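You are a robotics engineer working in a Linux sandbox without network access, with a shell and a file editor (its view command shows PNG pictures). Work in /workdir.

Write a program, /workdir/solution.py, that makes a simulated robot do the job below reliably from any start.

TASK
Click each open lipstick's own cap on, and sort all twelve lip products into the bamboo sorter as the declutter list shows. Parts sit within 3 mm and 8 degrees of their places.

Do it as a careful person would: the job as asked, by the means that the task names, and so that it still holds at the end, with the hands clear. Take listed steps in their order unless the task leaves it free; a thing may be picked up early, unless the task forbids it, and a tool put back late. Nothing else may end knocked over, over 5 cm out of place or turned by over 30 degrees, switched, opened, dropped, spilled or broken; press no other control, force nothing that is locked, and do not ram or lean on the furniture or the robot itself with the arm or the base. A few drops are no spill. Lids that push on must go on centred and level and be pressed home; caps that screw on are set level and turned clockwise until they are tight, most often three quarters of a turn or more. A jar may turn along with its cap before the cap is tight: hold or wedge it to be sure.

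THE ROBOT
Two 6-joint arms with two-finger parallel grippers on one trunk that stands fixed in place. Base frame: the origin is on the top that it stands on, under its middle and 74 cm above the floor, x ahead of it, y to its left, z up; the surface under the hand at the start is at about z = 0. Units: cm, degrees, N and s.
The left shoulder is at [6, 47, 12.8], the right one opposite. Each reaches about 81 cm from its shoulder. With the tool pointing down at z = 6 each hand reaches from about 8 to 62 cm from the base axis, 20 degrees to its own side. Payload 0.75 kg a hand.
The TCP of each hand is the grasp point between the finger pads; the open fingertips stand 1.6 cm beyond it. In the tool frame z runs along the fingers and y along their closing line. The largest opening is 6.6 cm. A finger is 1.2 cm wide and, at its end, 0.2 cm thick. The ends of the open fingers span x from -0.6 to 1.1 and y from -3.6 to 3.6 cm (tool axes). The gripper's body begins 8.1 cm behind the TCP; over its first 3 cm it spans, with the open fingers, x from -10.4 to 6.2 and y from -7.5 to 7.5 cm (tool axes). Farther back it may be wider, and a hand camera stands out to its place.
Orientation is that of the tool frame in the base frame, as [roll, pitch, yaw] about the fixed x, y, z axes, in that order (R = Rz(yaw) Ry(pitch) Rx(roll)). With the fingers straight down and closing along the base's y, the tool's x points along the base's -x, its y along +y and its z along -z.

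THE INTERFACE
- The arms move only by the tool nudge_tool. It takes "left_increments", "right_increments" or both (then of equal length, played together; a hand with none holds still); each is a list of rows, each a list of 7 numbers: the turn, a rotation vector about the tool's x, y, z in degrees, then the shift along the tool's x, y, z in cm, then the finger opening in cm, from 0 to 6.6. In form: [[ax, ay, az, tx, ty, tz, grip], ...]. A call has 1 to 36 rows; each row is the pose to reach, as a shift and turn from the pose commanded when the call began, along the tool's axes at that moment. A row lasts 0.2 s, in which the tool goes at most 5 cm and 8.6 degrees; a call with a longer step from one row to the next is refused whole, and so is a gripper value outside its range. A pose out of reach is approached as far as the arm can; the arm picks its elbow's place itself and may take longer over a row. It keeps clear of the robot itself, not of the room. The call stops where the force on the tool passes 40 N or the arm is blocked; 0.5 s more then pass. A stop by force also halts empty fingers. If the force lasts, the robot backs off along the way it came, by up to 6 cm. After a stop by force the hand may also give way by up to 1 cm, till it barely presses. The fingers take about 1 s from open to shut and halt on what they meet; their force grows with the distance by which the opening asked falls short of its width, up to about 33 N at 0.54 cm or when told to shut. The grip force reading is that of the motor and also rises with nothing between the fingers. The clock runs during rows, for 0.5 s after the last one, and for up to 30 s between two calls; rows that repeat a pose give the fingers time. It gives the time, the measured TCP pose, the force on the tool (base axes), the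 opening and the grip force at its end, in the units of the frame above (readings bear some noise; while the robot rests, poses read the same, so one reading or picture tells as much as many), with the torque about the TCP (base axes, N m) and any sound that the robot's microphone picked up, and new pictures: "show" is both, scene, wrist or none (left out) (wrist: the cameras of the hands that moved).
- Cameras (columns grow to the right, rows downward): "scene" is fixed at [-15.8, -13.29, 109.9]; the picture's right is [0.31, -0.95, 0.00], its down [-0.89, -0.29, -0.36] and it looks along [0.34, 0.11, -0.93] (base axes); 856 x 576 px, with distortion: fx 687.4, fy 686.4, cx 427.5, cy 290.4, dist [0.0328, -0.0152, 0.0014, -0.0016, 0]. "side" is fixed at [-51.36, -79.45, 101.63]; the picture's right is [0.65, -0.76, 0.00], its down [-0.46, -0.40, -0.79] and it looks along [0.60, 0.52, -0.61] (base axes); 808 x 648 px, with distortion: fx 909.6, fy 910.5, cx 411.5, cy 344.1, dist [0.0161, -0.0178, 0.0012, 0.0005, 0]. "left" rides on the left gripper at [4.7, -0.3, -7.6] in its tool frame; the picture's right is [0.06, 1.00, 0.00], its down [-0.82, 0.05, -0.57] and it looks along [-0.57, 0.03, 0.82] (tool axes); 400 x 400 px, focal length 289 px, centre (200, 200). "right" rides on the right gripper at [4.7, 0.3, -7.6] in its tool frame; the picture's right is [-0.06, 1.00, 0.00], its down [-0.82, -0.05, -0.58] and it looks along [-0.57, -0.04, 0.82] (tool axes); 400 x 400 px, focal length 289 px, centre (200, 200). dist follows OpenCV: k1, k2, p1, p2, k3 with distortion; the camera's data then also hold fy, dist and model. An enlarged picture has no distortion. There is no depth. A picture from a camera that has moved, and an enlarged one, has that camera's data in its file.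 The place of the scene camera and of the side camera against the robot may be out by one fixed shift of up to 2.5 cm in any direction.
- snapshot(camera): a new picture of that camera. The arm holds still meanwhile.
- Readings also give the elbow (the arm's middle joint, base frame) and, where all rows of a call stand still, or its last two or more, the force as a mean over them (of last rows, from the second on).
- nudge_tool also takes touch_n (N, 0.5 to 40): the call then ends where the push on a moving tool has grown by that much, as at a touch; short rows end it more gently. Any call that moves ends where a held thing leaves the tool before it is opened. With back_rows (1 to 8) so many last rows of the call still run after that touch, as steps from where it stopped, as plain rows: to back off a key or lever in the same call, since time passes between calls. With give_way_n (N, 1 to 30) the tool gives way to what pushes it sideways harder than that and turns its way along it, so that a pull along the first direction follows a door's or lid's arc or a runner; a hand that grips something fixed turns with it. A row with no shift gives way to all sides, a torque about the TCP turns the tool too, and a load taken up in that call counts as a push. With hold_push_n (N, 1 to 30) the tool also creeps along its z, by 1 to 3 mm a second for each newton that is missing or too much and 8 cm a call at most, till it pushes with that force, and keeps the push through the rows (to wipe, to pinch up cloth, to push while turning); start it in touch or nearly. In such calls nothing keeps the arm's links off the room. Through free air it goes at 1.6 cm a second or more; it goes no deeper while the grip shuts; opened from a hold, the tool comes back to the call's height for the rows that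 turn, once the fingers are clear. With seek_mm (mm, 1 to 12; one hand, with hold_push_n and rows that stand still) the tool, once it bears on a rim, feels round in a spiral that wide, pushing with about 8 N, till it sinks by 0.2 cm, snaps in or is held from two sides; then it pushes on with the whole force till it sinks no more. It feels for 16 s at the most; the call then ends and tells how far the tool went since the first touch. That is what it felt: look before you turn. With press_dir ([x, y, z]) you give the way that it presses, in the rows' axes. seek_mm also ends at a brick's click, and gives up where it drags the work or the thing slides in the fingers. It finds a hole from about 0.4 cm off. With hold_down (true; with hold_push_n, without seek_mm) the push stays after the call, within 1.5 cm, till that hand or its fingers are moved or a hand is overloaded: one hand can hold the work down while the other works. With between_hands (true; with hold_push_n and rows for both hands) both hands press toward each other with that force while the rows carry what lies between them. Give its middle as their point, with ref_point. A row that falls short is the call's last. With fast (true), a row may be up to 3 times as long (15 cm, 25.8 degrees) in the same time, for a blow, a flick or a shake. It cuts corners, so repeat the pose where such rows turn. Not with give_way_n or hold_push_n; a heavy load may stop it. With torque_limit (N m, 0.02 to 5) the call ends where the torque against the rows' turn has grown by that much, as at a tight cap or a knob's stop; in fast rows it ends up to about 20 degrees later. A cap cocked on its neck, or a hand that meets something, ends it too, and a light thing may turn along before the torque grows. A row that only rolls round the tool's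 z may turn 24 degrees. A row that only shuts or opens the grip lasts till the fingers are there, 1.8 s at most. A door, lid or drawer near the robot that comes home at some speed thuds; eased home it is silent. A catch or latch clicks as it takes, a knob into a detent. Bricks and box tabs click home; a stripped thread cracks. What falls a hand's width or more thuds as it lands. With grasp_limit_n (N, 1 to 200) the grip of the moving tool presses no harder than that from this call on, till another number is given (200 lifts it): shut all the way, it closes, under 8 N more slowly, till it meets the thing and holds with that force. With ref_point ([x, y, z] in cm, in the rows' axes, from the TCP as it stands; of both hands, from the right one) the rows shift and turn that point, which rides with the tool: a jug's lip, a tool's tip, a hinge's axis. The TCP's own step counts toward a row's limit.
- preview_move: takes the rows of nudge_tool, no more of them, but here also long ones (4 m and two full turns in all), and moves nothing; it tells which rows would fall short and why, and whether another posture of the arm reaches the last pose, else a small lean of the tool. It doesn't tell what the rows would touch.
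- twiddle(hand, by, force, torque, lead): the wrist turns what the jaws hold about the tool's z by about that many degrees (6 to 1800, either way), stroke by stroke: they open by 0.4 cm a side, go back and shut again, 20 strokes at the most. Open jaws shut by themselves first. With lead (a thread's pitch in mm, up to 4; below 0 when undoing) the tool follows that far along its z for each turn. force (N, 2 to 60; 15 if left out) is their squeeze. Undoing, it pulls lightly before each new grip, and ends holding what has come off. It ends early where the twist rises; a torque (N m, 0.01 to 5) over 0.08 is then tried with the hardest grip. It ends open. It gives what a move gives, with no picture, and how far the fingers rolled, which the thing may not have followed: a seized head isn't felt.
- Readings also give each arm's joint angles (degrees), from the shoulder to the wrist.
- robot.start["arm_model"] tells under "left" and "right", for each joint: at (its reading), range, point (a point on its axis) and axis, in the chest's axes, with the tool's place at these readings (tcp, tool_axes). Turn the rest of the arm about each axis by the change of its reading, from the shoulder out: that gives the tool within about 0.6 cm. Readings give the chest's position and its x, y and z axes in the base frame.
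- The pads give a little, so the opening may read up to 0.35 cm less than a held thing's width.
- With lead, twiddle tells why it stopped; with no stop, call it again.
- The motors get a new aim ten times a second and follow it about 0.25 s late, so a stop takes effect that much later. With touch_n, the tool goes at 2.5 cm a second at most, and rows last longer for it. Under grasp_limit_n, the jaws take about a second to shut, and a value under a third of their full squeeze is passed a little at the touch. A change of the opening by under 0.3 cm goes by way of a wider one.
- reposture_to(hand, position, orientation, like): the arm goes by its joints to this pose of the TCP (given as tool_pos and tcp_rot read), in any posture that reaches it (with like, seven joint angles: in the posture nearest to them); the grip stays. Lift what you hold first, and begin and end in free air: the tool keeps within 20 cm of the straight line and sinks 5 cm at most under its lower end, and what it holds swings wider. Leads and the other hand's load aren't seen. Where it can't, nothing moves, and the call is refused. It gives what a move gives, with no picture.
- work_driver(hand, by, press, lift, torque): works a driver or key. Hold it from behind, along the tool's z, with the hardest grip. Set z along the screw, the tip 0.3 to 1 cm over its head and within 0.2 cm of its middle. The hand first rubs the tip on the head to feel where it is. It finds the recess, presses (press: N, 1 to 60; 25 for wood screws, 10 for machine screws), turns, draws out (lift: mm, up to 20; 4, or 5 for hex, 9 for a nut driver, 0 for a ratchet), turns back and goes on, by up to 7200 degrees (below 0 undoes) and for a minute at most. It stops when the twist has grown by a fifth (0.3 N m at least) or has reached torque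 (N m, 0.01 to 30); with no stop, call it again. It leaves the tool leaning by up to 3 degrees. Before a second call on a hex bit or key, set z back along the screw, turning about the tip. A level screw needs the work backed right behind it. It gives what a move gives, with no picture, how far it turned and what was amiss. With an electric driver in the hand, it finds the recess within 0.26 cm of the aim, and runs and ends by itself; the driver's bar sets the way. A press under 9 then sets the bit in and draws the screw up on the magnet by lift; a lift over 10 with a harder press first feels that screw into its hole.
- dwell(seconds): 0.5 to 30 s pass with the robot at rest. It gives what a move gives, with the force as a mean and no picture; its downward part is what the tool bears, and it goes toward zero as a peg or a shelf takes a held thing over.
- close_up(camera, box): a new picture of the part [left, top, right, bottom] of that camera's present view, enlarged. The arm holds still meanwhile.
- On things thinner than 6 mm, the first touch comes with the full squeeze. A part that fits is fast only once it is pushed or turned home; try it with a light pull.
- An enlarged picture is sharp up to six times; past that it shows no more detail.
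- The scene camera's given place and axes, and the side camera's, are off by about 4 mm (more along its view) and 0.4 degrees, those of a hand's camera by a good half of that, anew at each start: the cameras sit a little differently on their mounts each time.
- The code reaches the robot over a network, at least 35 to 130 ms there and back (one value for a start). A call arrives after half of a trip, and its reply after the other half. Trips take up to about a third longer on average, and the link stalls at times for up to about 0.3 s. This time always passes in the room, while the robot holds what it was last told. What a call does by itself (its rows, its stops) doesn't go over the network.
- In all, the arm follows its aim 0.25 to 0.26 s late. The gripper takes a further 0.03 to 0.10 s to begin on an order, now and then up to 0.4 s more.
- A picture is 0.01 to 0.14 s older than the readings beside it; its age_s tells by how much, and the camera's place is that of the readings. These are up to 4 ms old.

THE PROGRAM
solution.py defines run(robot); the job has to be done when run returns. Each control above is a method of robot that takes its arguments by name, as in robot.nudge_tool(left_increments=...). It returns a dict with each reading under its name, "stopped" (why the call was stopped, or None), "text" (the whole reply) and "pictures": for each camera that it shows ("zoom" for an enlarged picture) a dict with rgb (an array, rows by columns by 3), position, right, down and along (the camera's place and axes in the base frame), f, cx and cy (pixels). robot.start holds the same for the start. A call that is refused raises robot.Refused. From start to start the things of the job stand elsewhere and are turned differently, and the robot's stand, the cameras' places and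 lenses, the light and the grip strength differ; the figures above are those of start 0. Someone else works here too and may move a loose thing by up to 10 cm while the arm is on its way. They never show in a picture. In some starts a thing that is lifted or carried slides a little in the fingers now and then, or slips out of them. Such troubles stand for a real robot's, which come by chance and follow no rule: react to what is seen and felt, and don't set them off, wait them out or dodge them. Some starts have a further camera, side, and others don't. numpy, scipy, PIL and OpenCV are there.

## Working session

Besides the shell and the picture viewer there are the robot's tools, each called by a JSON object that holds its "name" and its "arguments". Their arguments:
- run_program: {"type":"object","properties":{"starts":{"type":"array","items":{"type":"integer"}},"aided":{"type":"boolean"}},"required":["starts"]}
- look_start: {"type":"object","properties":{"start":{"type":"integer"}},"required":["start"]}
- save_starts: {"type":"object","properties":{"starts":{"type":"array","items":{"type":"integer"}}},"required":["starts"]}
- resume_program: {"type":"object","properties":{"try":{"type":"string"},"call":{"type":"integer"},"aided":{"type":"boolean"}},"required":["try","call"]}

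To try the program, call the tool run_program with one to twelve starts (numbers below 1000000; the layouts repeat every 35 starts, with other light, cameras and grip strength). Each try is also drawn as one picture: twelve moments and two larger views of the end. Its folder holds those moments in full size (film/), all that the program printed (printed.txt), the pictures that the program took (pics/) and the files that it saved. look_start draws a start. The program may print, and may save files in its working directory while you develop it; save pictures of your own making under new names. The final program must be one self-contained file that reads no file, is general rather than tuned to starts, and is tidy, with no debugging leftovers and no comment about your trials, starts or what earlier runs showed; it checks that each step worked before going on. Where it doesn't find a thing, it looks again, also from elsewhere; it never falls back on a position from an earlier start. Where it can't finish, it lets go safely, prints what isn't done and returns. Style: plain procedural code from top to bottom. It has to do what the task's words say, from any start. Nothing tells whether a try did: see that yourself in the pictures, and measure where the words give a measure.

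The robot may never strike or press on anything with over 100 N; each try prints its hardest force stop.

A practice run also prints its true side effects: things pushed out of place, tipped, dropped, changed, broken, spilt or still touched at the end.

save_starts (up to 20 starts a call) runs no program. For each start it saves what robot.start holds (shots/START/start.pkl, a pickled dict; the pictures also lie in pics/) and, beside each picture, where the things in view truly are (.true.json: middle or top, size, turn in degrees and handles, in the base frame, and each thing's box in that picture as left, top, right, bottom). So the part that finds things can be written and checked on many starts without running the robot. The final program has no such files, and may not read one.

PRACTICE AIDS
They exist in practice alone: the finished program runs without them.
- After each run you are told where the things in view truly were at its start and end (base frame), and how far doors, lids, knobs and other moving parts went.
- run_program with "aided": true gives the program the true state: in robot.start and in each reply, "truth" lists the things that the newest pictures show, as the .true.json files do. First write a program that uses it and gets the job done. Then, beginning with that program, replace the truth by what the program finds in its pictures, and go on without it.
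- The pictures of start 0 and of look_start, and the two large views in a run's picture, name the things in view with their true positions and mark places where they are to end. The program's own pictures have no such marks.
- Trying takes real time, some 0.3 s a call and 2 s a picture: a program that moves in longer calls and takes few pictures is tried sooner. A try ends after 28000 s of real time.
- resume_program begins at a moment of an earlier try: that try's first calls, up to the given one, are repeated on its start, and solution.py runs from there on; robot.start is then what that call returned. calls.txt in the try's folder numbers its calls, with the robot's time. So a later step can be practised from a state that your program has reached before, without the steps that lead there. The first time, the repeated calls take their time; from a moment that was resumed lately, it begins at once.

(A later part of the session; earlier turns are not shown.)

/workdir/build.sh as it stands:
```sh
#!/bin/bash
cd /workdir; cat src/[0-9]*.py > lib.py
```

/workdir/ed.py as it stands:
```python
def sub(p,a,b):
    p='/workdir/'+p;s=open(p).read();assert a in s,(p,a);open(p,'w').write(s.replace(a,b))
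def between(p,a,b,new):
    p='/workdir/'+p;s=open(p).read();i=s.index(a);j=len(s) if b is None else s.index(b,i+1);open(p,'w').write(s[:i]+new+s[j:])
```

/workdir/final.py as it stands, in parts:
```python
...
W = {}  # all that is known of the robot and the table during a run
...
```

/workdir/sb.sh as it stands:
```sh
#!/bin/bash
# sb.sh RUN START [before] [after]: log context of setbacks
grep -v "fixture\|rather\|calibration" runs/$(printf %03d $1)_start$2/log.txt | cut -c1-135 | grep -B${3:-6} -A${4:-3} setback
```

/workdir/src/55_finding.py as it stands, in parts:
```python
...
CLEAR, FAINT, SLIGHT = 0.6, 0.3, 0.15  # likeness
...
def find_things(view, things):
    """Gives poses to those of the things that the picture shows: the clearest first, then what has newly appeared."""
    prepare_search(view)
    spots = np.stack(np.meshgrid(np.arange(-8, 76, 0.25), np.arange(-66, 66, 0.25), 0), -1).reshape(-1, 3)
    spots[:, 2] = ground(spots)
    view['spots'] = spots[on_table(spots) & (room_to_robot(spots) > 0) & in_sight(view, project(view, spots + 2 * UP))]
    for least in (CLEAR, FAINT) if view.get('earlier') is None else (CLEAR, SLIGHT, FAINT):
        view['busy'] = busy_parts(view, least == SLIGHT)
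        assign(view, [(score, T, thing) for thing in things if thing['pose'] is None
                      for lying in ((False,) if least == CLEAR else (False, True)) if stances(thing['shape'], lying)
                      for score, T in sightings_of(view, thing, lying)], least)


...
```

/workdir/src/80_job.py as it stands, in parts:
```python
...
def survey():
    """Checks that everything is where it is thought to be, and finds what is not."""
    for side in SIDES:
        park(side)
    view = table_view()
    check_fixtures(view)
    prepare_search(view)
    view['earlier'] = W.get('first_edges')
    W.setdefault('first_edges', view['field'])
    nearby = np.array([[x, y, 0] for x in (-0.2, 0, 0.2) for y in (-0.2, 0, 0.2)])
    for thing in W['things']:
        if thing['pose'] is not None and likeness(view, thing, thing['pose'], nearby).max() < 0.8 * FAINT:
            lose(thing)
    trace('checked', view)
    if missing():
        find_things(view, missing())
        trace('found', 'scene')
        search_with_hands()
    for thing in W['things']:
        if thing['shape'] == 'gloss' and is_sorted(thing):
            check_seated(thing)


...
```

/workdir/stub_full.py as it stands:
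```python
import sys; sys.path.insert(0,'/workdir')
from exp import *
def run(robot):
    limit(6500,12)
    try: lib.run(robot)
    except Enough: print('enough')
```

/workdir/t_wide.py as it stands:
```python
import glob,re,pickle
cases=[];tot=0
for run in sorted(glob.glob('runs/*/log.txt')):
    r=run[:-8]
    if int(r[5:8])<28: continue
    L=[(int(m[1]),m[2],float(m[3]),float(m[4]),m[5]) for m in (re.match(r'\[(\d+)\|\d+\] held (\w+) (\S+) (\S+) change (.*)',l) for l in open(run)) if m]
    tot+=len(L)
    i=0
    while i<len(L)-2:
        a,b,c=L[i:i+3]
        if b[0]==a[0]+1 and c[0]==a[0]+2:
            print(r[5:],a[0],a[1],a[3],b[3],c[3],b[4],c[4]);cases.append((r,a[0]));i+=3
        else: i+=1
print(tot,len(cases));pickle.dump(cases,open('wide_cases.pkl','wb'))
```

View /workdir/v/a.png

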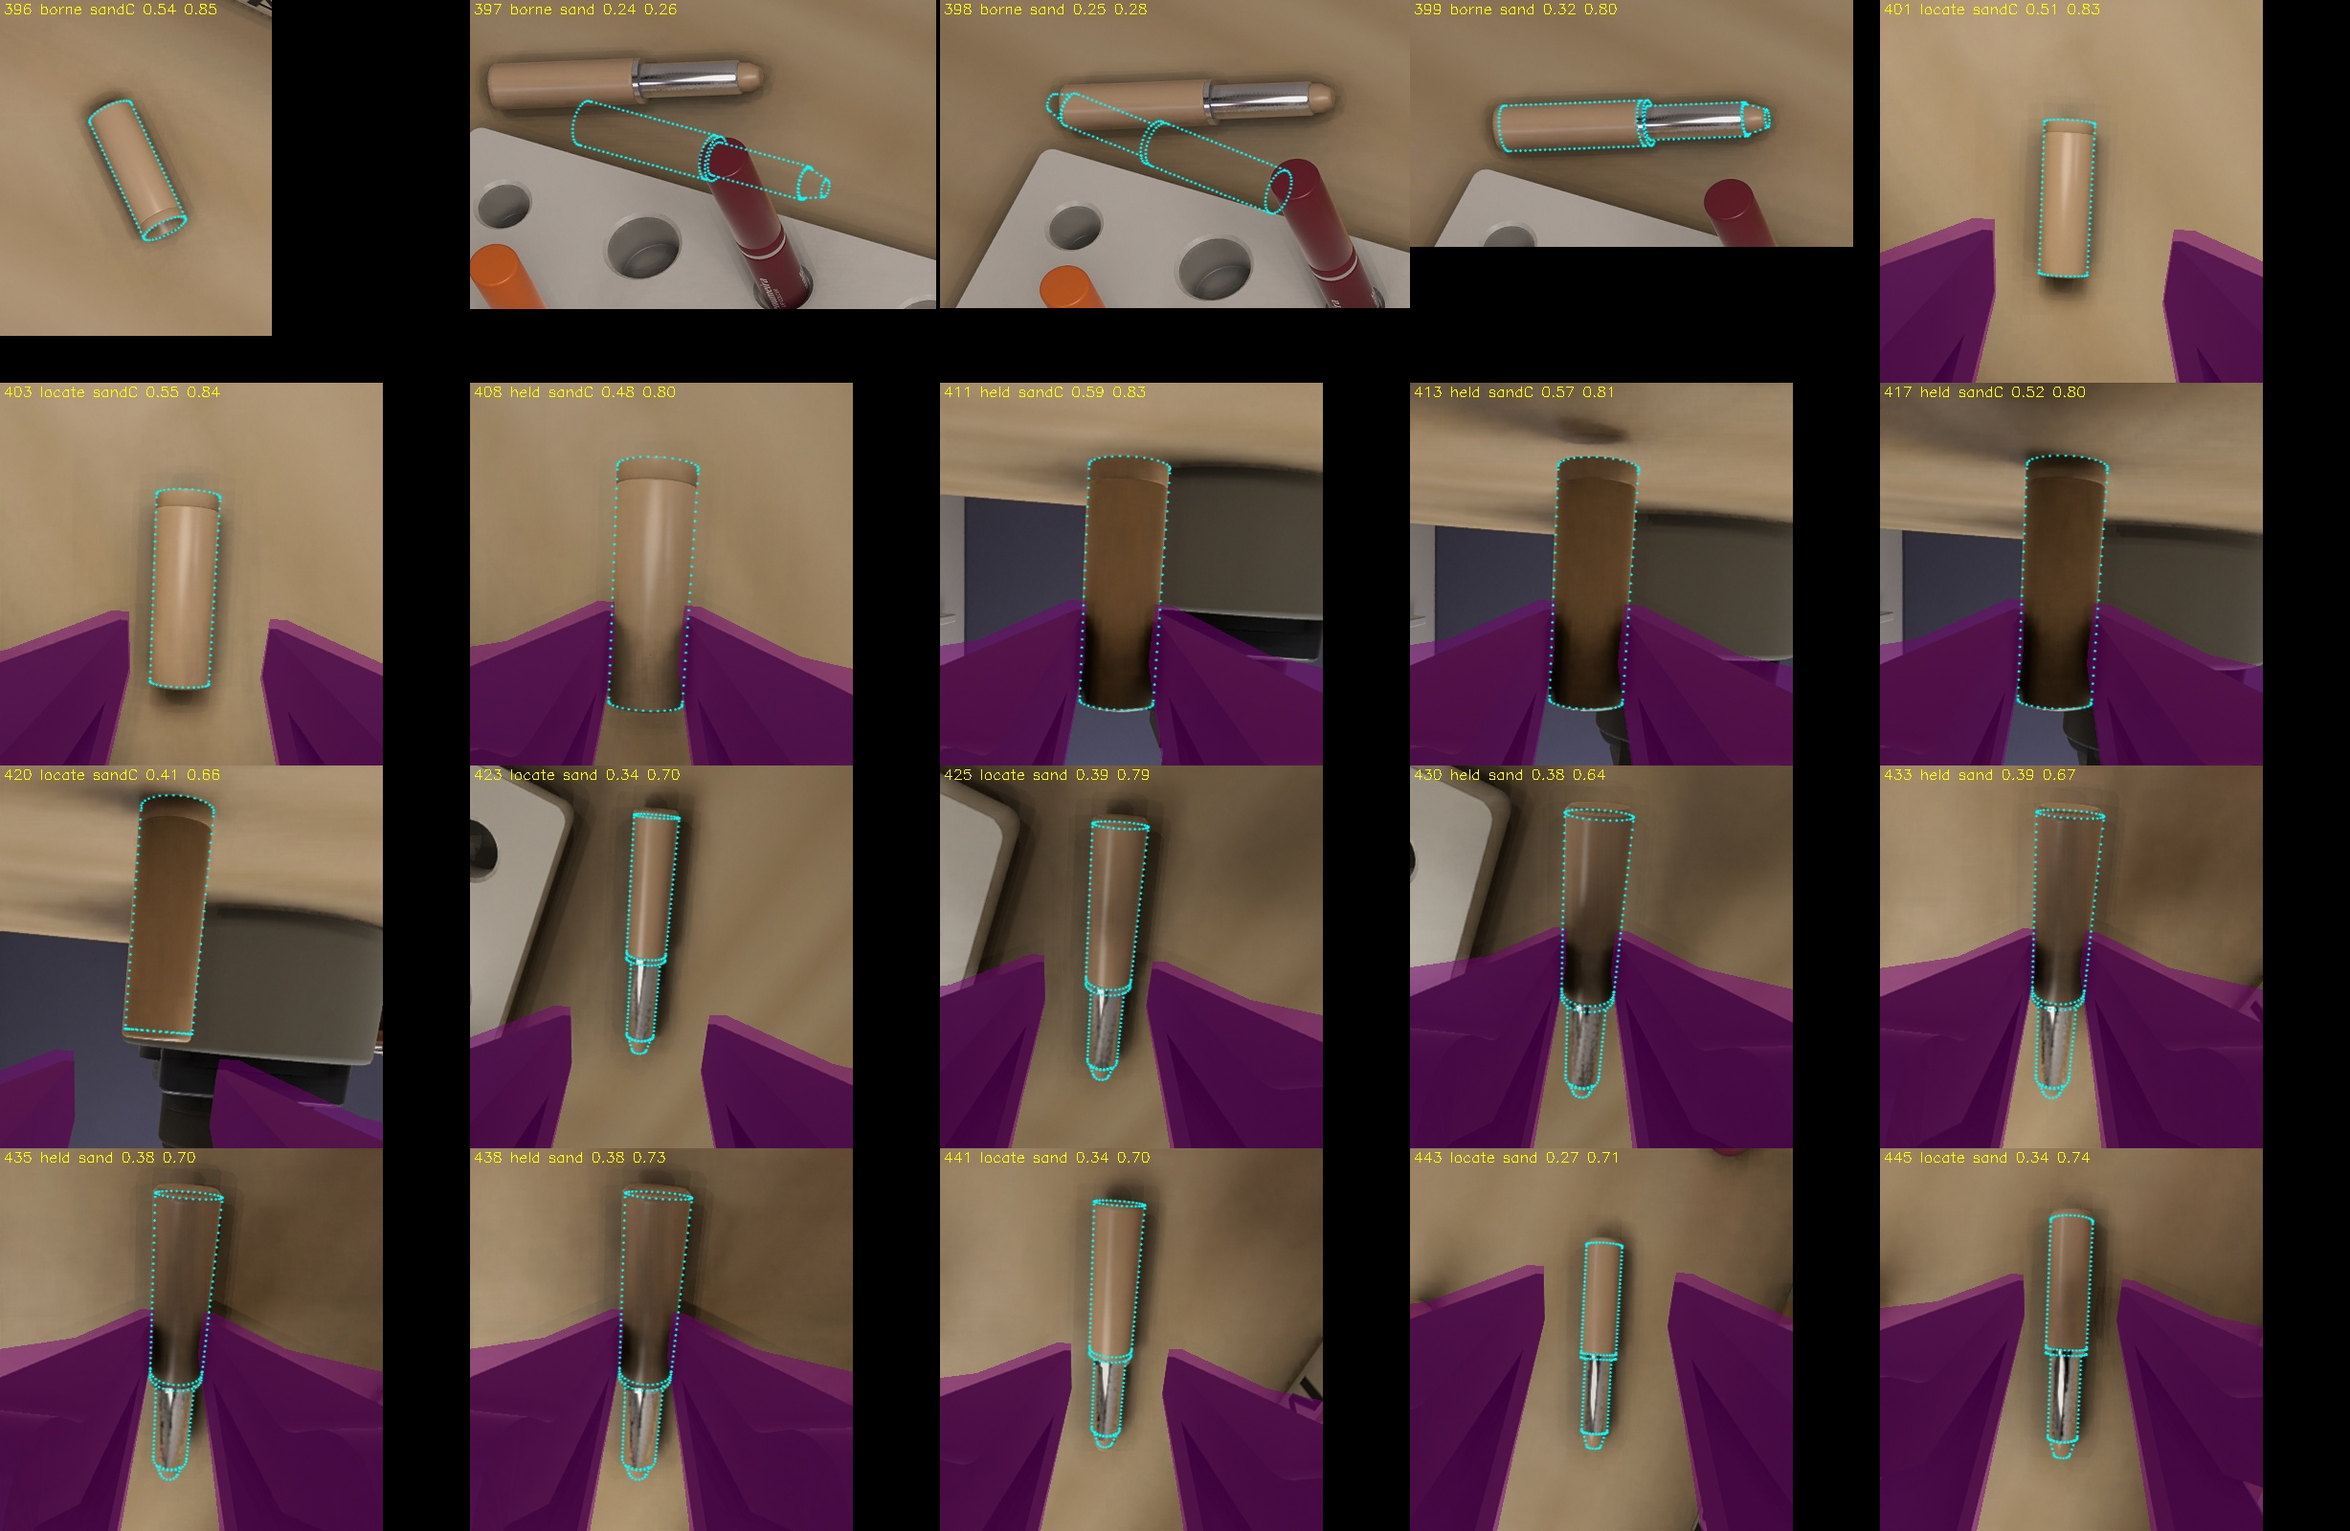

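```bash
cd /workdir && python3 - <<'E'
from ed import *
sub('src/80_job.py',"""    view['earlier'] = W.get('first_edges')
    W.setdefault('first_edges', view['field'])
""","""    if 'first_edges' in W:
        view['earlier'] = W['first_edges']
    W.setdefault('first_edges', view['field'])
""")
sub('src/55_finding.py',"(CLEAR, FAINT) if view.get('earlier') is None else (CLEAR, SLIGHT, FAINT)","(CLEAR, SLIGHT, FAINT) if 'earlier' in view else (CLEAR, FAINT)")
E
./build.sh; python3 mkfinal.py; awk 'length>120' final.py; cp stub_full.py solution.py
```

```text
undefined set() lines 2258 long 0
```

{"name": "run_program", "arguments": {"starts": [2130,2131,2132,2133]}}

```text
start 2130: the program ran to its end; ended at 902 s after 675 calls; force stops 0; side effects: none; picture: runs/055_start2130/film.png
truly, at the start (base frame, cm): slim wine lipstick middle [37.7, 36.0, 4.8], turned 0.0 degrees; slim sand lipstick middle [28.5, 36.0, 4.8], turned 0.0 degrees; slim tangerine lipstick middle [33.1, 30.8, 4.8], turned 0.0 degrees; toffee lipstick middle [36.2, 40.5, 3.4], turned 145.0 degrees; magenta lipstick middle [22.1, 0.7, 3.4], turned 91.0 degrees; grape lipstick middle [23.4, 26.6, 3.4], turned -143.0 degrees; lemon balm pot middle [21.7, -22.7, 1.2], turned -19.0 degrees; blueberry balm pot middle [28.2, -38.5, 1.6], turned 7.0 degrees; lime balm pot middle [48.8, -51.4, 1.2], turned 133.0 degrees; square aqua gloss middle [24.5, -52.5, 0.9], turned -43.0 degrees; square ruby gloss middle [50.5, -27.0, 0.9], turned -37.0 degrees; square amber gloss middle [33.8, -29.5, 1.3], turned 143.0 degrees; slim wine lipstick cap middle [47.1, 13.6, 2.1], turned 178.0 degrees; slim sand lipstick cap middle [40.8, 45.0, 2.1], turned 49.0 degrees; slim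 tangerine lipstick cap middle [20.3, 35.0, 2.1], turned -94.0 degrees; toffee lipstick cap middle [25.4, 42.1, 1.9], turned 138.0 degrees
truly, at the end (base frame, cm): slim wine lipstick middle [40.1, 14.0, 4.9], turned -36.0 degrees; slim sand lipstick middle [40.0, 1.2, 4.9], turned 12.0 degrees; slim tangerine lipstick middle [40.0, -11.6, 4.9], turned -7.0 degrees; toffee lipstick middle [40.1, 8.0, 4.2], turned 127.0 degrees; magenta lipstick middle [39.9, -4.8, 4.2], turned 73.0 degrees; grape lipstick middle [40.0, -17.6, 4.2], turned 162.0 degrees; lemon balm pot middle [35.2, 11.1, 3.3], turned -25.0 degrees; blueberry balm pot middle [35.1, -1.7, 3.3], turned 1.0 degrees; lime balm pot middle [35.0, -14.5, 3.3], turned 175.0 degrees; square aqua gloss middle [30.7, 10.9, 3.2], turned 90.0 degrees; square ruby gloss middle [30.6, -1.6, 3.2], turned 90.0 degrees; square amber gloss middle [30.7, -14.4, 3.2], turned -90.0 degrees; slim wine lipstick cap middle [40.1, 14.0, 7.5], turned 158.0 degrees; slim sand lipstick cap middle [40.0, 1.2, 7.5], turned 32.0 degrees; slim tangerine lipstick cap middle [40.0, -11.6, 7.5], turned -10.0 degrees; toffee lipstick cap middle [40.1, 8.0, 6.2], turned 96.0 degrees
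Setback: the GIVE AWAY gloss is not where it was
All six caps are on and all twelve products are in the sorter.

start 2131: the program ran to its end; ended at 879 s after 627 calls; force stops 0; side effects: none; picture: runs/055_start2131/film.png
truly, at the start (base frame, cm): slim wine lipstick middle [40.6, 28.4, 4.8], turned -90.0 degrees; slim sand lipstick middle [40.6, 37.6, 4.8], turned -90.0 degrees; slim tangerine lipstick middle [35.4, 33.0, 4.8], turned -90.0 degrees; toffee lipstick middle [10.8, 22.6, 3.4], turned -6.0 degrees; magenta lipstick middle [21.7, 29.8, 3.4], turned 1.0 degrees; grape lipstick middle [48.2, 40.4, 3.4], turned -113.0 degrees; lemon balm pot middle [38.9, -42.8, 1.6], turned -62.0 degrees; blueberry balm pot middle [21.1, -39.9, 1.2], turned 122.0 degrees; lime balm pot middle [34.5, -55.9, 1.2], turned 112.0 degrees; square aqua gloss middle [11.9, -22.5, 0.9], turned 61.0 degrees; square ruby gloss middle [57.2, -34.1, 0.9], turned -72.0 degrees; square amber gloss middle [36.3, -34.1, 1.3], turned -151.0 degrees; slim wine lipstick cap middle [20.0, 5.1, 2.1], turned 179.0 degrees; slim sand lipstick cap middle [27.1, 36.5, 2.1], turned -97.0 degrees; slim tangerine lipstick cap middle [47.1, -0.6, 2.1], turned 63.0 degrees; toffee lipstick cap middle [21.9, 10.2, 1.9], turned 31.0 degrees
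truly, at the end (base frame, cm): slim wine lipstick middle [40.1, 14.0, 4.9], turned -122.0 degrees; slim sand lipstick middle [40.1, 1.2, 4.9], turned -133.0 degrees; slim tangerine lipstick middle [40.0, -11.6, 4.9], turned -109.0 degrees; toffee lipstick middle [40.0, 8.0, 4.2], turned -72.0 degrees; magenta lipstick middle [40.0, -4.9, 4.2], turned 79.0 degrees; grape lipstick middle [40.0, -17.6, 4.2], turned 132.0 degrees; lemon balm pot middle [35.1, 11.1, 3.3], turned -20.0 degrees; blueberry balm pot middle [35.0, -1.7, 3.3], turned 140.0 degrees; lime balm pot middle [35.1, -14.7, 3.3], turned 166.0 degrees; square aqua gloss middle [30.7, 11.0, 3.2], turned 90.0 degrees; square ruby gloss middle [30.5, -1.7, 3.2], turned 90.0 degrees; square amber gloss middle [30.6, -14.5, 3.2], turned -90.0 degrees; slim wine lipstick cap middle [40.1, 14.0, 7.5], turned -164.0 degrees; slim sand lipstick cap middle [40.1, 1.2, 7.5], turned -127.0 degrees; slim tangerine lipstick cap middle [40.0, -11.6, 7.5], turned 45.0 degrees; toffee lipstick cap middle [40.0, 8.0, 6.2], turned 62.0 degrees
All six caps are on and all twelve products are in the sorter.

start 2132: the program ran to its end; ended at 948 s after 673 calls; force stops 0; side effects: none; picture: runs/055_start2132/film.png
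truly, at the start (base frame, cm): slim wine lipstick middle [38.3, 32.1, 4.8], turned -101.0 degrees; slim sand lipstick middle [40.1, 41.1, 4.8], turned -101.0 degrees; slim tangerine lipstick middle [34.1, 37.6, 4.8], turned -101.0 degrees; toffee lipstick middle [52.2, 34.0, 3.4], turned 96.0 degrees; magenta lipstick middle [35.2, 49.1, 3.4], turned -67.0 degrees; grape lipstick middle [58.2, 42.3, 3.4], turned 10.0 degrees; lemon balm pot middle [18.1, -15.0, 1.2], turned 147.0 degrees; blueberry balm pot middle [9.6, -20.4, 1.2], turned 61.0 degrees; lime balm pot middle [60.1, -35.1, 1.2], turned -76.0 degrees; square aqua gloss middle [21.8, -38.0, 0.9], turned -43.0 degrees; square ruby gloss middle [49.7, -28.8, 0.9], turned -25.0 degrees; square amber gloss middle [10.7, -5.8, 0.9], turned 31.0 degrees; slim wine lipstick cap middle [21.8, 28.2, 2.1], turned -178.0 degrees; slim sand lipstick cap middle [46.9, 9.0, 2.1], turned -37.0 degrees; slim tangerine lipstick cap middle [23.9, 20.6, 2.1], turned 22.0 degrees; toffee lipstick cap middle [50.4, 42.6, 1.9], turned 136.0 degrees
truly, at the end (base frame, cm): slim wine lipstick middle [40.0, 19.1, 4.9], turned -120.0 degrees; slim sand lipstick middle [40.0, 6.3, 4.9], turned -144.0 degrees; slim tangerine lipstick middle [40.0, -6.6, 4.9], turned -133.0 degrees; toffee lipstick middle [40.1, 13.0, 4.2], turned 54.0 degrees; magenta lipstick middle [40.0, 0.2, 4.2], turned -121.0 degrees; grape lipstick middle [40.1, -12.6, 4.2], turned -55.0 degrees; lemon balm pot middle [35.1, 16.0, 3.3], turned -171.0 degrees; blueberry balm pot middle [35.1, 3.2, 3.3], turned 18.0 degrees; lime balm pot middle [35.1, -9.6, 3.3], turned -82.0 degrees; square aqua gloss middle [30.7, 15.9, 3.2], turned 91.0 degrees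; square ruby gloss middle [30.7, 3.4, 3.2], turned 90.0 degrees; square amber gloss middle [30.6, -9.5, 3.2], turned 90.0 degrees; slim wine lipstick cap middle [40.0, 19.1, 7.5], turned -172.0 degrees; slim sand lipstick cap middle [40.0, 6.3, 7.5], turned -42.0 degrees; slim tangerine lipstick cap middle [40.0, -6.6, 7.5], turned -34.0 degrees; toffee lipstick cap middle [40.1, 13.0, 6.2], turned 69.0 degrees
All six caps are on and all twelve products are in the sorter.

start 2133: the program ran to its end; ended at 895 s after 670 calls; force stops 0; side effects: none; picture: runs/055_start2133/film.png
truly, at the start (base frame, cm): slim wine lipstick middle [40.6, 28.4, 4.8], turned -90.0 degrees; slim sand lipstick middle [40.6, 37.6, 4.8], turned -90.0 degrees; slim tangerine lipstick middle [35.4, 33.0, 4.8], turned -90.0 degrees; toffee lipstick middle [20.8, 39.3, 3.4], turned -158.0 degrees; magenta lipstick middle [21.8, -2.5, 3.4], turned -115.0 degrees; grape lipstick middle [22.3, 23.4, 1.0], turned -87.0 degrees; lemon balm pot middle [26.8, -49.9, 1.2], turned -123.0 degrees; blueberry balm pot middle [33.2, -28.6, 1.6], turned -42.0 degrees; lime balm pot middle [54.2, -49.9, 1.2], turned 50.0 degrees; square aqua gloss middle [17.9, -35.5, 0.9], turned 172.0 degrees; square ruby gloss middle [56.3, -35.5, 0.9], turned -107.0 degrees; square amber gloss middle [10.1, -12.9, 0.9], turned 149.0 degrees; slim wine lipstick cap middle [24.5, 34.7, 2.1], turned 91.0 degrees; slim sand lipstick cap middle [23.9, 17.7, 2.1], turned 72.0 degrees; slim tangerine lipstick cap middle [25.2, 39.6, 2.1], turned -53.0 degrees; toffee lipstick cap middle [47.0, 37.4, 1.9], turned -19.0 degrees
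truly, at the end (base frame, cm): slim wine lipstick middle [40.0, 13.9, 4.9], turned -109.0 degrees; slim sand lipstick middle [40.0, 1.2, 4.9], turned -133.0 degrees; slim tangerine lipstick middle [40.0, -11.7, 4.9], turned -96.0 degrees; toffee lipstick middle [40.0, 8.0, 4.2], turned -67.0 degrees; magenta lipstick middle [40.0, -4.8, 4.2], turned -133.0 degrees; grape lipstick middle [40.0, -17.5, 4.2], turned -40.0 degrees; lemon balm pot middle [35.2, 11.1, 3.3], turned -21.0 degrees; blueberry balm pot middle [35.1, -1.8, 3.3], turned -36.0 degrees; lime balm pot middle [35.0, -14.6, 3.3], turned 93.0 degrees; square aqua gloss middle [30.6, 10.9, 3.2], turned 90.0 degrees; square ruby gloss middle [30.7, -1.8, 3.2], turned 90.0 degrees; square amber gloss middle [30.6, -14.4, 3.2], turned 90.0 degrees; slim wine lipstick cap middle [40.0, 13.9, 7.5], turned 167.0 degrees; slim sand lipstick cap middle [40.0, 1.2, 7.5], turned 40.0 degrees; slim tangerine lipstick cap middle [40.0, -11.7, 7.5], turned -84.0 degrees; toffee lipstick cap middle [40.0, 8.0, 6.2], turned -14.0 degrees
All six caps are on and all twelve products are in the sorter.
```

```bash
cd /workdir && cp final.py solution.py; cp final.py v_d.py.bak; ./sb.sh 55 2130 6 10 | cut -c1-160; sed -i 's/<28/<55/' t_wide.py; python3 t_wide.py; for s in 2130 2131 2132 2133; do echo $s; grep "!!" runs/055_start$s/log.txt | grep -v snap; grep " down " runs/055_start$s/log.txt | cut -d' ' -f3- | tr '\n' ';'; echo; done
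```

```text
[325|758] held ruby 0.66 0.86 change [ 0.31 -0.04 -0.12  0.    0.01 -0.01]
[325|758] down [ 0.01 -0.04 -0.04] 0.68
[328|764] locate ruby 0.77 0.83 [30.46 -1.7   2.38] moved [-0.01  0.1   0.  ]
[328|764] == plan amber 0.70 right tilt 0.00 heading 143.52 [ 34.12 -29.81   2.9 ] -> [ 30.56 -14.64   2.35]
[330|771] locate amber 0.84 0.73 [ 33.72 -29.55   0.4 ] moved [-0.03 -0.01  0.  ]
[332|775] locate amber 0.00 0.11 [ 33.25 -29.21   0.4 ] moved [-0.48  0.34 -0.  ]
[332|775] setback the GIVE AWAY gloss is not where it was
[350|809] checked amber:NONE
[350|812] found scene
[351|816] seated the KEEP gloss 0.10 0.12
[352|818] seated the MAYBE gloss -0.11 -0.03
[352|818] == plan amber 1.30 right tilt 12.00 heading -38.08 [ 34.9  -36.67   3.06] -> [ 30.55 -14.64   2.35]
[354|824] locate amber 0.86 0.72 [ 35.65 -37.42   0.4 ] moved [ 0.23 -0.34  0.  ]
[356|828] locate amber 0.85 0.71 [ 35.68 -37.39   0.4 ] moved [0.03 0.03 0.  ]
[358|830] grip [ 0.    0.08 -0.04] [ 0.39 -0.09  0.14]
[359|832] width 1.59
[361|836] held amber 0.75 0.76 change [ 0.18 -1.78 -0.07  0.05 -0.01 -0.05]
055_start2130 293 aqua 0.62 0.79 0.66 [0.1  0.02 0.12 0.05 0.01 0.02] [ 0.18  0.22  0.04 -0.   -0.01 -0.02]
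055_start2132 338 ruby 0.63 0.73 0.68 [ 0.17  0.12  0.22  0.01  0.01 -0.01] [-0.02 -0.26 -0.2  -0.   -0.    0.01]
317 2
2130
[-0.15  0.03 -0.27] 0.77;[ 0.01 -0.04 -0.04] 0.68;[-0.09 -0.13 -0.25] 0.83;[-0.11 -0.12 -0.16] 1.28;[ 0.02 -0.01 -0.09] 2.04;[ 0.02 -0.01 -0.09] 1.50;[-0.01 -0.13 -0.  ] 1.07;[0.02 0.02 0.03] 1.07;[ 0.01  0.18 -0.1 ] 1.45;[ 0.08  0.12 -0.06] 3.77;[-0.13 -0.05 -0.03] 0.35;[-0.08  0.01 -0.09] 1.95;[ 0.11 -0.45 -0.26] 6.56;
2131
[-0.12 -0.1  -0.44] 2.74;[ 0.01 -0.08 -0.07] 0.69;[ 0.   -0.05 -0.15] 3.57;[ 0.01 -0.13 -0.16] 0.77;[ 0.1  -0.04 -0.  ] 1.59;[-0.02  0.09 -0.08] 1.79;[ 0.05 -0.1  -0.08] 1.94;[ 0.03  0.07 -0.06] 0.48;[ 0.09  0.12 -0.08] 1.24;[0.07 0.04 0.01] 2.08;[-0.1   0.03 -0.1 ] 0.72;[-0.06  0.05 -0.05] 0.44;[-0.12 -0.01 -0.25] 0.89;
2132
[-0.1   0.02 -0.01] 0.56;[-0.11 -0.08 -0.22] 3.67;[-0.05  0.04 -0.2 ] 2.79;[-0.06  0.07 -0.07] 0.74;[ 0.01 -0.01 -0.05] 1.01;[-0.1   0.01 -0.08] 0.62;[ 0.01  0.   -0.12] 0.50;[ 0.02 -0.16 -0.1 ] 2.54;[-0.22  0.24 -2.49] 1.64;[ 0.03 -0.01 -0.01] 0.51;[ 0.07 -0.18 -0.17] 2.23;[-0.02 -0.01 -0.02] 1.56;[-0.11 -0.01 -0.17] 0.69;
2133
[-0.04 -0.03 -0.17] 1.19;[-0.01 -0.11 -0.48] 3.06;[ 0.03 -0.03 -0.11] 1.57;[ 0.   -0.   -0.18] 3.46;[-0.06 -0.08 -0.04] 1.09;[-0.07 -0.01 -0.05] 0.93;[-0.02  0.06 -0.1 ] 1.38;[ 0.08 -0.07 -0.08] 3.18;[-0.08 -0.04  0.04] 1.12;[ 0.04 -0.03 -0.02] 1.47;[ 0.05  0.03 -0.07] 0.75;[ 0.03  0.05 -0.06] 0.89;[-0.11  0.27 -2.54] 0.29;[-0.02  0.09  0.05] 0.87;[-0.07 -0.06 -0.06] 0.53;
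```

```bash
cd /workdir && cp stub_full.py solution.py; python3 -c "print([(s,s%35) for s in (2134,2142,2146,2159,2143,2144,2145,2147)])"
```

```text
[(2134, 34), (2142, 7), (2146, 11), (2159, 24), (2143, 8), (2144, 9), (2145, 10), (2147, 12)]
```

{"name": "run_program", "arguments": {"starts": [2134,2142,2146,2159]}}

```text
start 2134: the program ran to its end; ended at 735 s after 683 calls; force stops 0; side effects: none; picture: runs/056_start2134/film.png
truly, at the start (base frame, cm): slim wine lipstick middle [40.6, 28.4, 4.8], turned -90.0 degrees; slim sand lipstick middle [40.6, 37.6, 4.8], turned -90.0 degrees; slim tangerine lipstick middle [35.4, 33.0, 4.8], turned -90.0 degrees; toffee lipstick middle [48.6, 37.9, 3.4], turned -113.0 degrees; magenta lipstick middle [46.2, 0.9, 3.4], turned -103.0 degrees; grape lipstick middle [20.6, -3.7, 3.4], turned 11.0 degrees; lemon balm pot middle [27.9, -52.9, 1.2], turned -66.0 degrees; blueberry balm pot middle [21.6, -31.4, 1.2], turned 78.0 degrees; lime balm pot middle [54.9, -37.6, 1.2], turned -137.0 degrees; square aqua gloss middle [41.6, -55.2, 0.9], turned 173.0 degrees; square ruby gloss middle [17.4, -13.8, 0.9], turned 12.0 degrees; square amber gloss middle [29.6, -41.2, 1.3], turned 98.0 degrees; slim wine lipstick cap middle [44.5, 31.4, 2.1], turned -50.0 degrees; slim sand lipstick cap middle [20.4, 8.6, 2.1], turned 9.0 degrees; slim tangerine lipstick cap middle [45.1, 33.3, 0.7], turned -103.0 degrees; toffee lipstick cap middle [21.1, 19.1, 1.9], turned -165.0 degrees
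truly, at the end (base frame, cm): slim wine lipstick middle [40.6, 28.4, 4.8], turned -90.0 degrees; slim sand lipstick middle [40.6, 37.6, 4.8], turned -90.0 degrees; slim tangerine lipstick middle [35.4, 33.0, 4.8], turned -90.0 degrees; toffee lipstick middle [48.6, 37.9, 3.4], turned -113.0 degrees; magenta lipstick middle [46.5, 0.6, 3.4], turned -102.0 degrees; grape lipstick middle [20.7, -3.9, 3.4], turned 11.0 degrees; lemon balm pot middle [27.9, -52.9, 1.2], turned -66.0 degrees; blueberry balm pot middle [21.6, -31.4, 1.2], turned 78.0 degrees; lime balm pot middle [54.9, -37.6, 1.2], turned -137.0 degrees; square aqua gloss middle [41.6, -55.2, 0.9], turned 173.0 degrees; square ruby gloss middle [17.4, -13.8, 0.9], turned 12.0 degrees; square amber gloss middle [29.6, -41.2, 1.3], turned 98.0 degrees; slim wine lipstick cap middle [40.6, 28.4, 7.4], turned -74.0 degrees; slim sand lipstick cap middle [40.6, 37.6, 7.4], turned 69.0 degrees; slim tangerine lipstick cap middle [21.5, 11.7, 2.1], turned -2.0 degrees; toffee lipstick cap middle [48.6, 37.9, 5.4], turned -119.0 degrees
: the left arm did not follow
Setback: the left arm did not follow
Setback: the left arm did not follow
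Setback: the left arm did not follow
Setback: the left arm did not follow
Setback: the left arm did not follow
Setback: the left arm did not follow
Setback: the left arm did not follow
Setback: the left arm did not follow
Setback: the left arm did not follow
Setback: the left arm did not follow
Setback: the left arm did not follow
Setback: the left arm did not follow
Setback: the left arm did not follow
Setback: the left arm did not follow
Setback: the left arm did not follow
Setback: the left arm did not follow
Setback: the left arm did not follow
Setback: the left arm did not follow
Setback: the left arm did not follow
Setback: the left arm did not follow
Setback: the left arm did not follow
Setback: the left arm did not follow
Setback: the left arm did not follow
Setback: the left arm did not follow
Setback: the left arm did not follow
Setback: the left arm did not follow
Setback: the left arm did not follow
Setback: the left arm did not follow
Setback: the left arm did not follow
Setback: the left arm did not follow
Setback: the left arm did not follow
Setback: the left arm did not follow
Setback: the left arm did not follow
Setback: the left arm did not follow
Setback: the left arm did not follow
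Setback: the left arm did not follow
Setback: the left arm did not follow
Setback: the left arm did not follow
Setback: the left arm did not follow
Setback: the left arm did not follow
Setback: the left arm did not follow
Setback: the left arm did not follow
Setback: the left arm did not follow
Setback: the left arm did not follow
Setback: the left arm did not follow
Setback: the left arm did not follow
Setback: the left arm did not follow
Setback: the left arm did not follow
Setback: the left arm did not follow
Setback: the left arm did not follow
The left hand is not clear: the left arm did not follow
Not done: the KEEP slim lipstick is not sorted
Not done: the KEEP wide lipstick is not sorted
Not done: the KEEP balm pot is not sorted
Not done: the KEEP gloss is not sorted
Not done: the MAYBE slim lipstick is not sorted
Not done: the MAYBE wide lipstick is not sorted
Not done: the MAYBE balm pot is not sorted
Not done: the MAYBE gloss is not sorted
Not done: the GIVE AWAY slim lipstick is not capped and not sorted
Not done: the GIVE AWAY wide lipstick is not sorted
Not done: the GIVE AWAY balm pot is not sorted
Not done: the GIVE AWAY gloss is not sorted

start 2142: the program ran to its end; ended at 957 s after 701 calls; force stops 0; side effects: none; picture: runs/056_start2142/film.png
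truly, at the start (base frame, cm): slim wine lipstick middle [40.6, 28.4, 4.8], turned -90.0 degrees; slim sand lipstick middle [40.6, 37.6, 4.8], turned -90.0 degrees; slim tangerine lipstick middle [35.4, 33.0, 4.8], turned -90.0 degrees; toffee lipstick middle [24.1, 21.8, 3.4], turned 88.0 degrees; magenta lipstick middle [59.7, 27.3, 3.4], turned 144.0 degrees; grape lipstick middle [23.0, 3.1, 3.4], turned 1.0 degrees; lemon balm pot middle [28.6, -42.1, 1.6], turned -169.0 degrees; blueberry balm pot middle [20.7, -49.2, 1.2], turned 104.0 degrees; lime balm pot middle [28.5, -36.8, 1.6], turned 2.0 degrees; square aqua gloss middle [33.1, -29.4, 1.3], turned 42.0 degrees; square ruby gloss middle [49.9, -28.3, 0.9], turned 32.0 degrees; square amber gloss middle [8.1, -15.8, 0.9], turned 124.0 degrees; slim wine lipstick cap middle [22.2, 33.2, 2.1], turned 160.0 degrees; slim sand lipstick cap middle [21.9, 16.6, 2.1], turned -51.0 degrees; slim tangerine lipstick cap middle [19.3, -8.1, 2.1], turned 89.0 degrees; toffee lipstick cap middle [44.9, 36.0, 1.9], turned -13.0 degrees
truly, at the end (base frame, cm): slim wine lipstick middle [40.0, 14.0, 4.9], turned -108.0 degrees; slim sand lipstick middle [40.0, 1.3, 4.9], turned -134.0 degrees; slim tangerine lipstick middle [40.1, -11.6, 4.9], turned -108.0 degrees; toffee lipstick middle [40.0, 8.0, 4.2], turned 107.0 degrees; magenta lipstick middle [40.0, -4.7, 4.2], turned 126.0 degrees; grape lipstick middle [40.0, -17.6, 4.2], turned -29.0 degrees; lemon balm pot middle [35.2, 11.1, 3.3], turned 160.0 degrees; blueberry balm pot middle [35.2, -1.7, 3.3], turned 161.0 degrees; lime balm pot middle [35.0, -14.6, 3.3], turned -53.0 degrees; square aqua gloss middle [30.5, 11.0, 3.2], turned 90.0 degrees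; square ruby gloss middle [30.5, -1.9, 3.2], turned 90.0 degrees; square amber gloss middle [30.6, -14.5, 3.2], turned 89.0 degrees; slim wine lipstick cap middle [40.0, 14.0, 7.5], turned -85.0 degrees; slim sand lipstick cap middle [40.0, 1.3, 7.5], turned -35.0 degrees; slim tangerine lipstick cap middle [40.1, -11.6, 7.5], turned 120.0 degrees; toffee lipstick cap middle [40.0, 8.0, 6.2], turned -42.0 degrees
Setback: the GIVE AWAY wide lipstick is not where it was
Setback: stopped in row 10 (right hand): the held thing left the tool; the commanded pose is now the measured one
Setback: stopped in row 4 (right hand): the held thing left the tool; the commanded pose is now the measured one
All six caps are on and all twelve products are in the sorter.

start 2146: the program ran to its end; ended at 1018 s after 714 calls; force stops 1, the hardest at 40 N; side effects: none; picture: runs/056_start2146/film.png
truly, at the start (base frame, cm): slim wine lipstick middle [41.9, 32.6, 4.8], turned -93.0 degrees; slim sand lipstick middle [42.4, 41.7, 4.8], turned -93.0 degrees; slim tangerine lipstick middle [36.9, 37.4, 4.8], turned -93.0 degrees; toffee lipstick middle [38.5, 53.3, 3.4], turned 116.0 degrees; magenta lipstick middle [17.4, 31.5, 1.0], turned -91.0 degrees; grape lipstick middle [25.6, 33.4, 1.0], turned -100.0 degrees; lemon balm pot middle [10.7, -33.5, 1.2], turned 144.0 degrees; blueberry balm pot middle [10.8, -14.2, 1.2], turned -83.0 degrees; lime balm pot middle [40.9, -30.4, 1.6], turned 37.0 degrees; square aqua gloss middle [16.7, 0.2, 0.9], turned -66.0 degrees; square ruby gloss middle [21.9, -46.9, 0.9], turned -15.0 degrees; square amber gloss middle [48.3, -39.1, 0.9], turned 86.0 degrees; slim wine lipstick cap middle [46.0, 21.2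, 2.1], turned -51.0 degrees; slim sand lipstick cap middle [20.0, 39.3, 2.1], turned -32.0 degrees; slim tangerine lipstick cap middle [26.2, 41.0, 2.1], turned 88.0 degrees; toffee lipstick cap middle [21.5, 44.0, 1.9], turned -140.0 degrees
truly, at the end (base frame, cm): slim wine lipstick middle [39.9, 19.0, 4.9], turned -106.0 degrees; slim sand lipstick middle [40.0, 6.2, 4.9], turned -133.0 degrees; slim tangerine lipstick middle [40.1, -6.6, 4.9], turned -143.0 degrees; toffee lipstick middle [40.0, 13.0, 4.2], turned 135.0 degrees; magenta lipstick middle [40.0, 0.2, 4.2], turned -92.0 degrees; grape lipstick middle [39.9, -12.6, 4.2], turned -111.0 degrees; lemon balm pot middle [35.1, 16.0, 3.3], turned 175.0 degrees; blueberry balm pot middle [35.1, 3.2, 3.3], turned -126.0 degrees; lime balm pot middle [35.1, -9.5, 3.3], turned 42.0 degrees; square aqua gloss middle [30.7, 15.9, 3.2], turned -90.0 degrees; square ruby gloss middle [30.6, 3.3, 3.2], turned 90.0 degrees; square amber gloss middle [30.5, -9.7, 3.2], turned 90.0 degrees; slim wine lipstick cap middle [39.9, 19.0, 7.5], turned -31.0 degrees; slim sand lipstick cap middle [40.0, 6.2, 7.5], turned -63.0 degrees; slim tangerine lipstick cap middle [40.1, -6.6, 7.5], turned 36.0 degrees; toffee lipstick cap middle [40.0, 13.0, 6.2], turned -169.0 degrees
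Setback: stopped in row 1 (left hand): the force on the tool passed its limit at 40 N (the readings are from after the stop); the commanded pose is now the measured one
All six caps are on and all twelve products are in the sorter.

start 2159: the program ran to its end; ended at 964 s after 696 calls; force stops 0; side effects: none; picture: runs/056_start2159/film.png
truly, at the start (base frame, cm): slim wine lipstick middle [39.4, 26.6, 4.8], turned -99.0 degrees; slim sand lipstick middle [40.9, 35.7, 4.8], turned -99.0 degrees; slim tangerine lipstick middle [35.1, 32.0, 4.8], turned -99.0 degrees; toffee lipstick middle [42.8, 45.4, 3.4], turned 90.0 degrees; magenta lipstick middle [26.8, 44.9, 1.0], turned -161.0 degrees; grape lipstick middle [46.8, -2.7, 3.4], turned -94.0 degrees; lemon balm pot middle [36.0, -29.8, 1.6], turned 144.0 degrees; blueberry balm pot middle [28.6, -54.6, 1.2], turned 148.0 degrees; lime balm pot middle [42.6, -28.9, 1.6], turned -161.0 degrees; square aqua gloss middle [21.8, -42.2, 0.9], turned -76.0 degrees; square ruby gloss middle [46.4, -17.7, 0.9], turned 79.0 degrees; square amber gloss middle [37.5, -39.6, 1.3], turned -85.0 degrees; slim wine lipstick cap middle [46.3, 34.5, 2.1], turned -113.0 degrees; slim sand lipstick cap middle [46.5, 28.9, 2.1], turned -18.0 degrees; slim tangerine lipstick cap middle [38.1, 44.8, 2.1], turned 139.0 degrees; toffee lipstick cap middle [21.2, 22.8, 1.9], turned 167.0 degrees
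truly, at the end (base frame, cm): slim wine lipstick middle [40.0, 14.1, 4.9], turned -108.0 degrees; slim sand lipstick middle [40.0, 1.2, 4.9], turned -133.0 degrees; slim tangerine lipstick middle [40.0, -11.5, 4.9], turned -107.0 degrees; toffee lipstick middle [40.0, 8.0, 4.2], turned 48.0 degrees; magenta lipstick middle [40.0, -4.8, 4.2], turned -160.0 degrees; grape lipstick middle [40.0, -17.6, 4.2], turned -101.0 degrees; lemon balm pot middle [35.2, 11.1, 3.3], turned 175.0 degrees; blueberry balm pot middle [35.0, -1.8, 3.3], turned -158.0 degrees; lime balm pot middle [35.0, -14.5, 3.3], turned 157.0 degrees; square aqua gloss middle [30.7, 11.0, 3.2], turned 90.0 degrees; square ruby gloss middle [30.7, -1.7, 3.2], turned 90.0 degrees; square amber gloss middle [30.5, -14.6, 3.2], turned -90.0 degrees; slim wine lipstick cap middle [40.0, 14.1, 7.5], turned -132.0 degrees; slim sand lipstick cap middle [40.0, 1.2, 7.5], turned -62.0 degrees; slim tangerine lipstick cap middle [40.0, -11.5, 7.5], turned 96.0 degrees; toffee lipstick cap middle [40.0, 8.0, 6.2], turned -177.0 degrees
All six caps are on and all twelve products are in the sorter.
```

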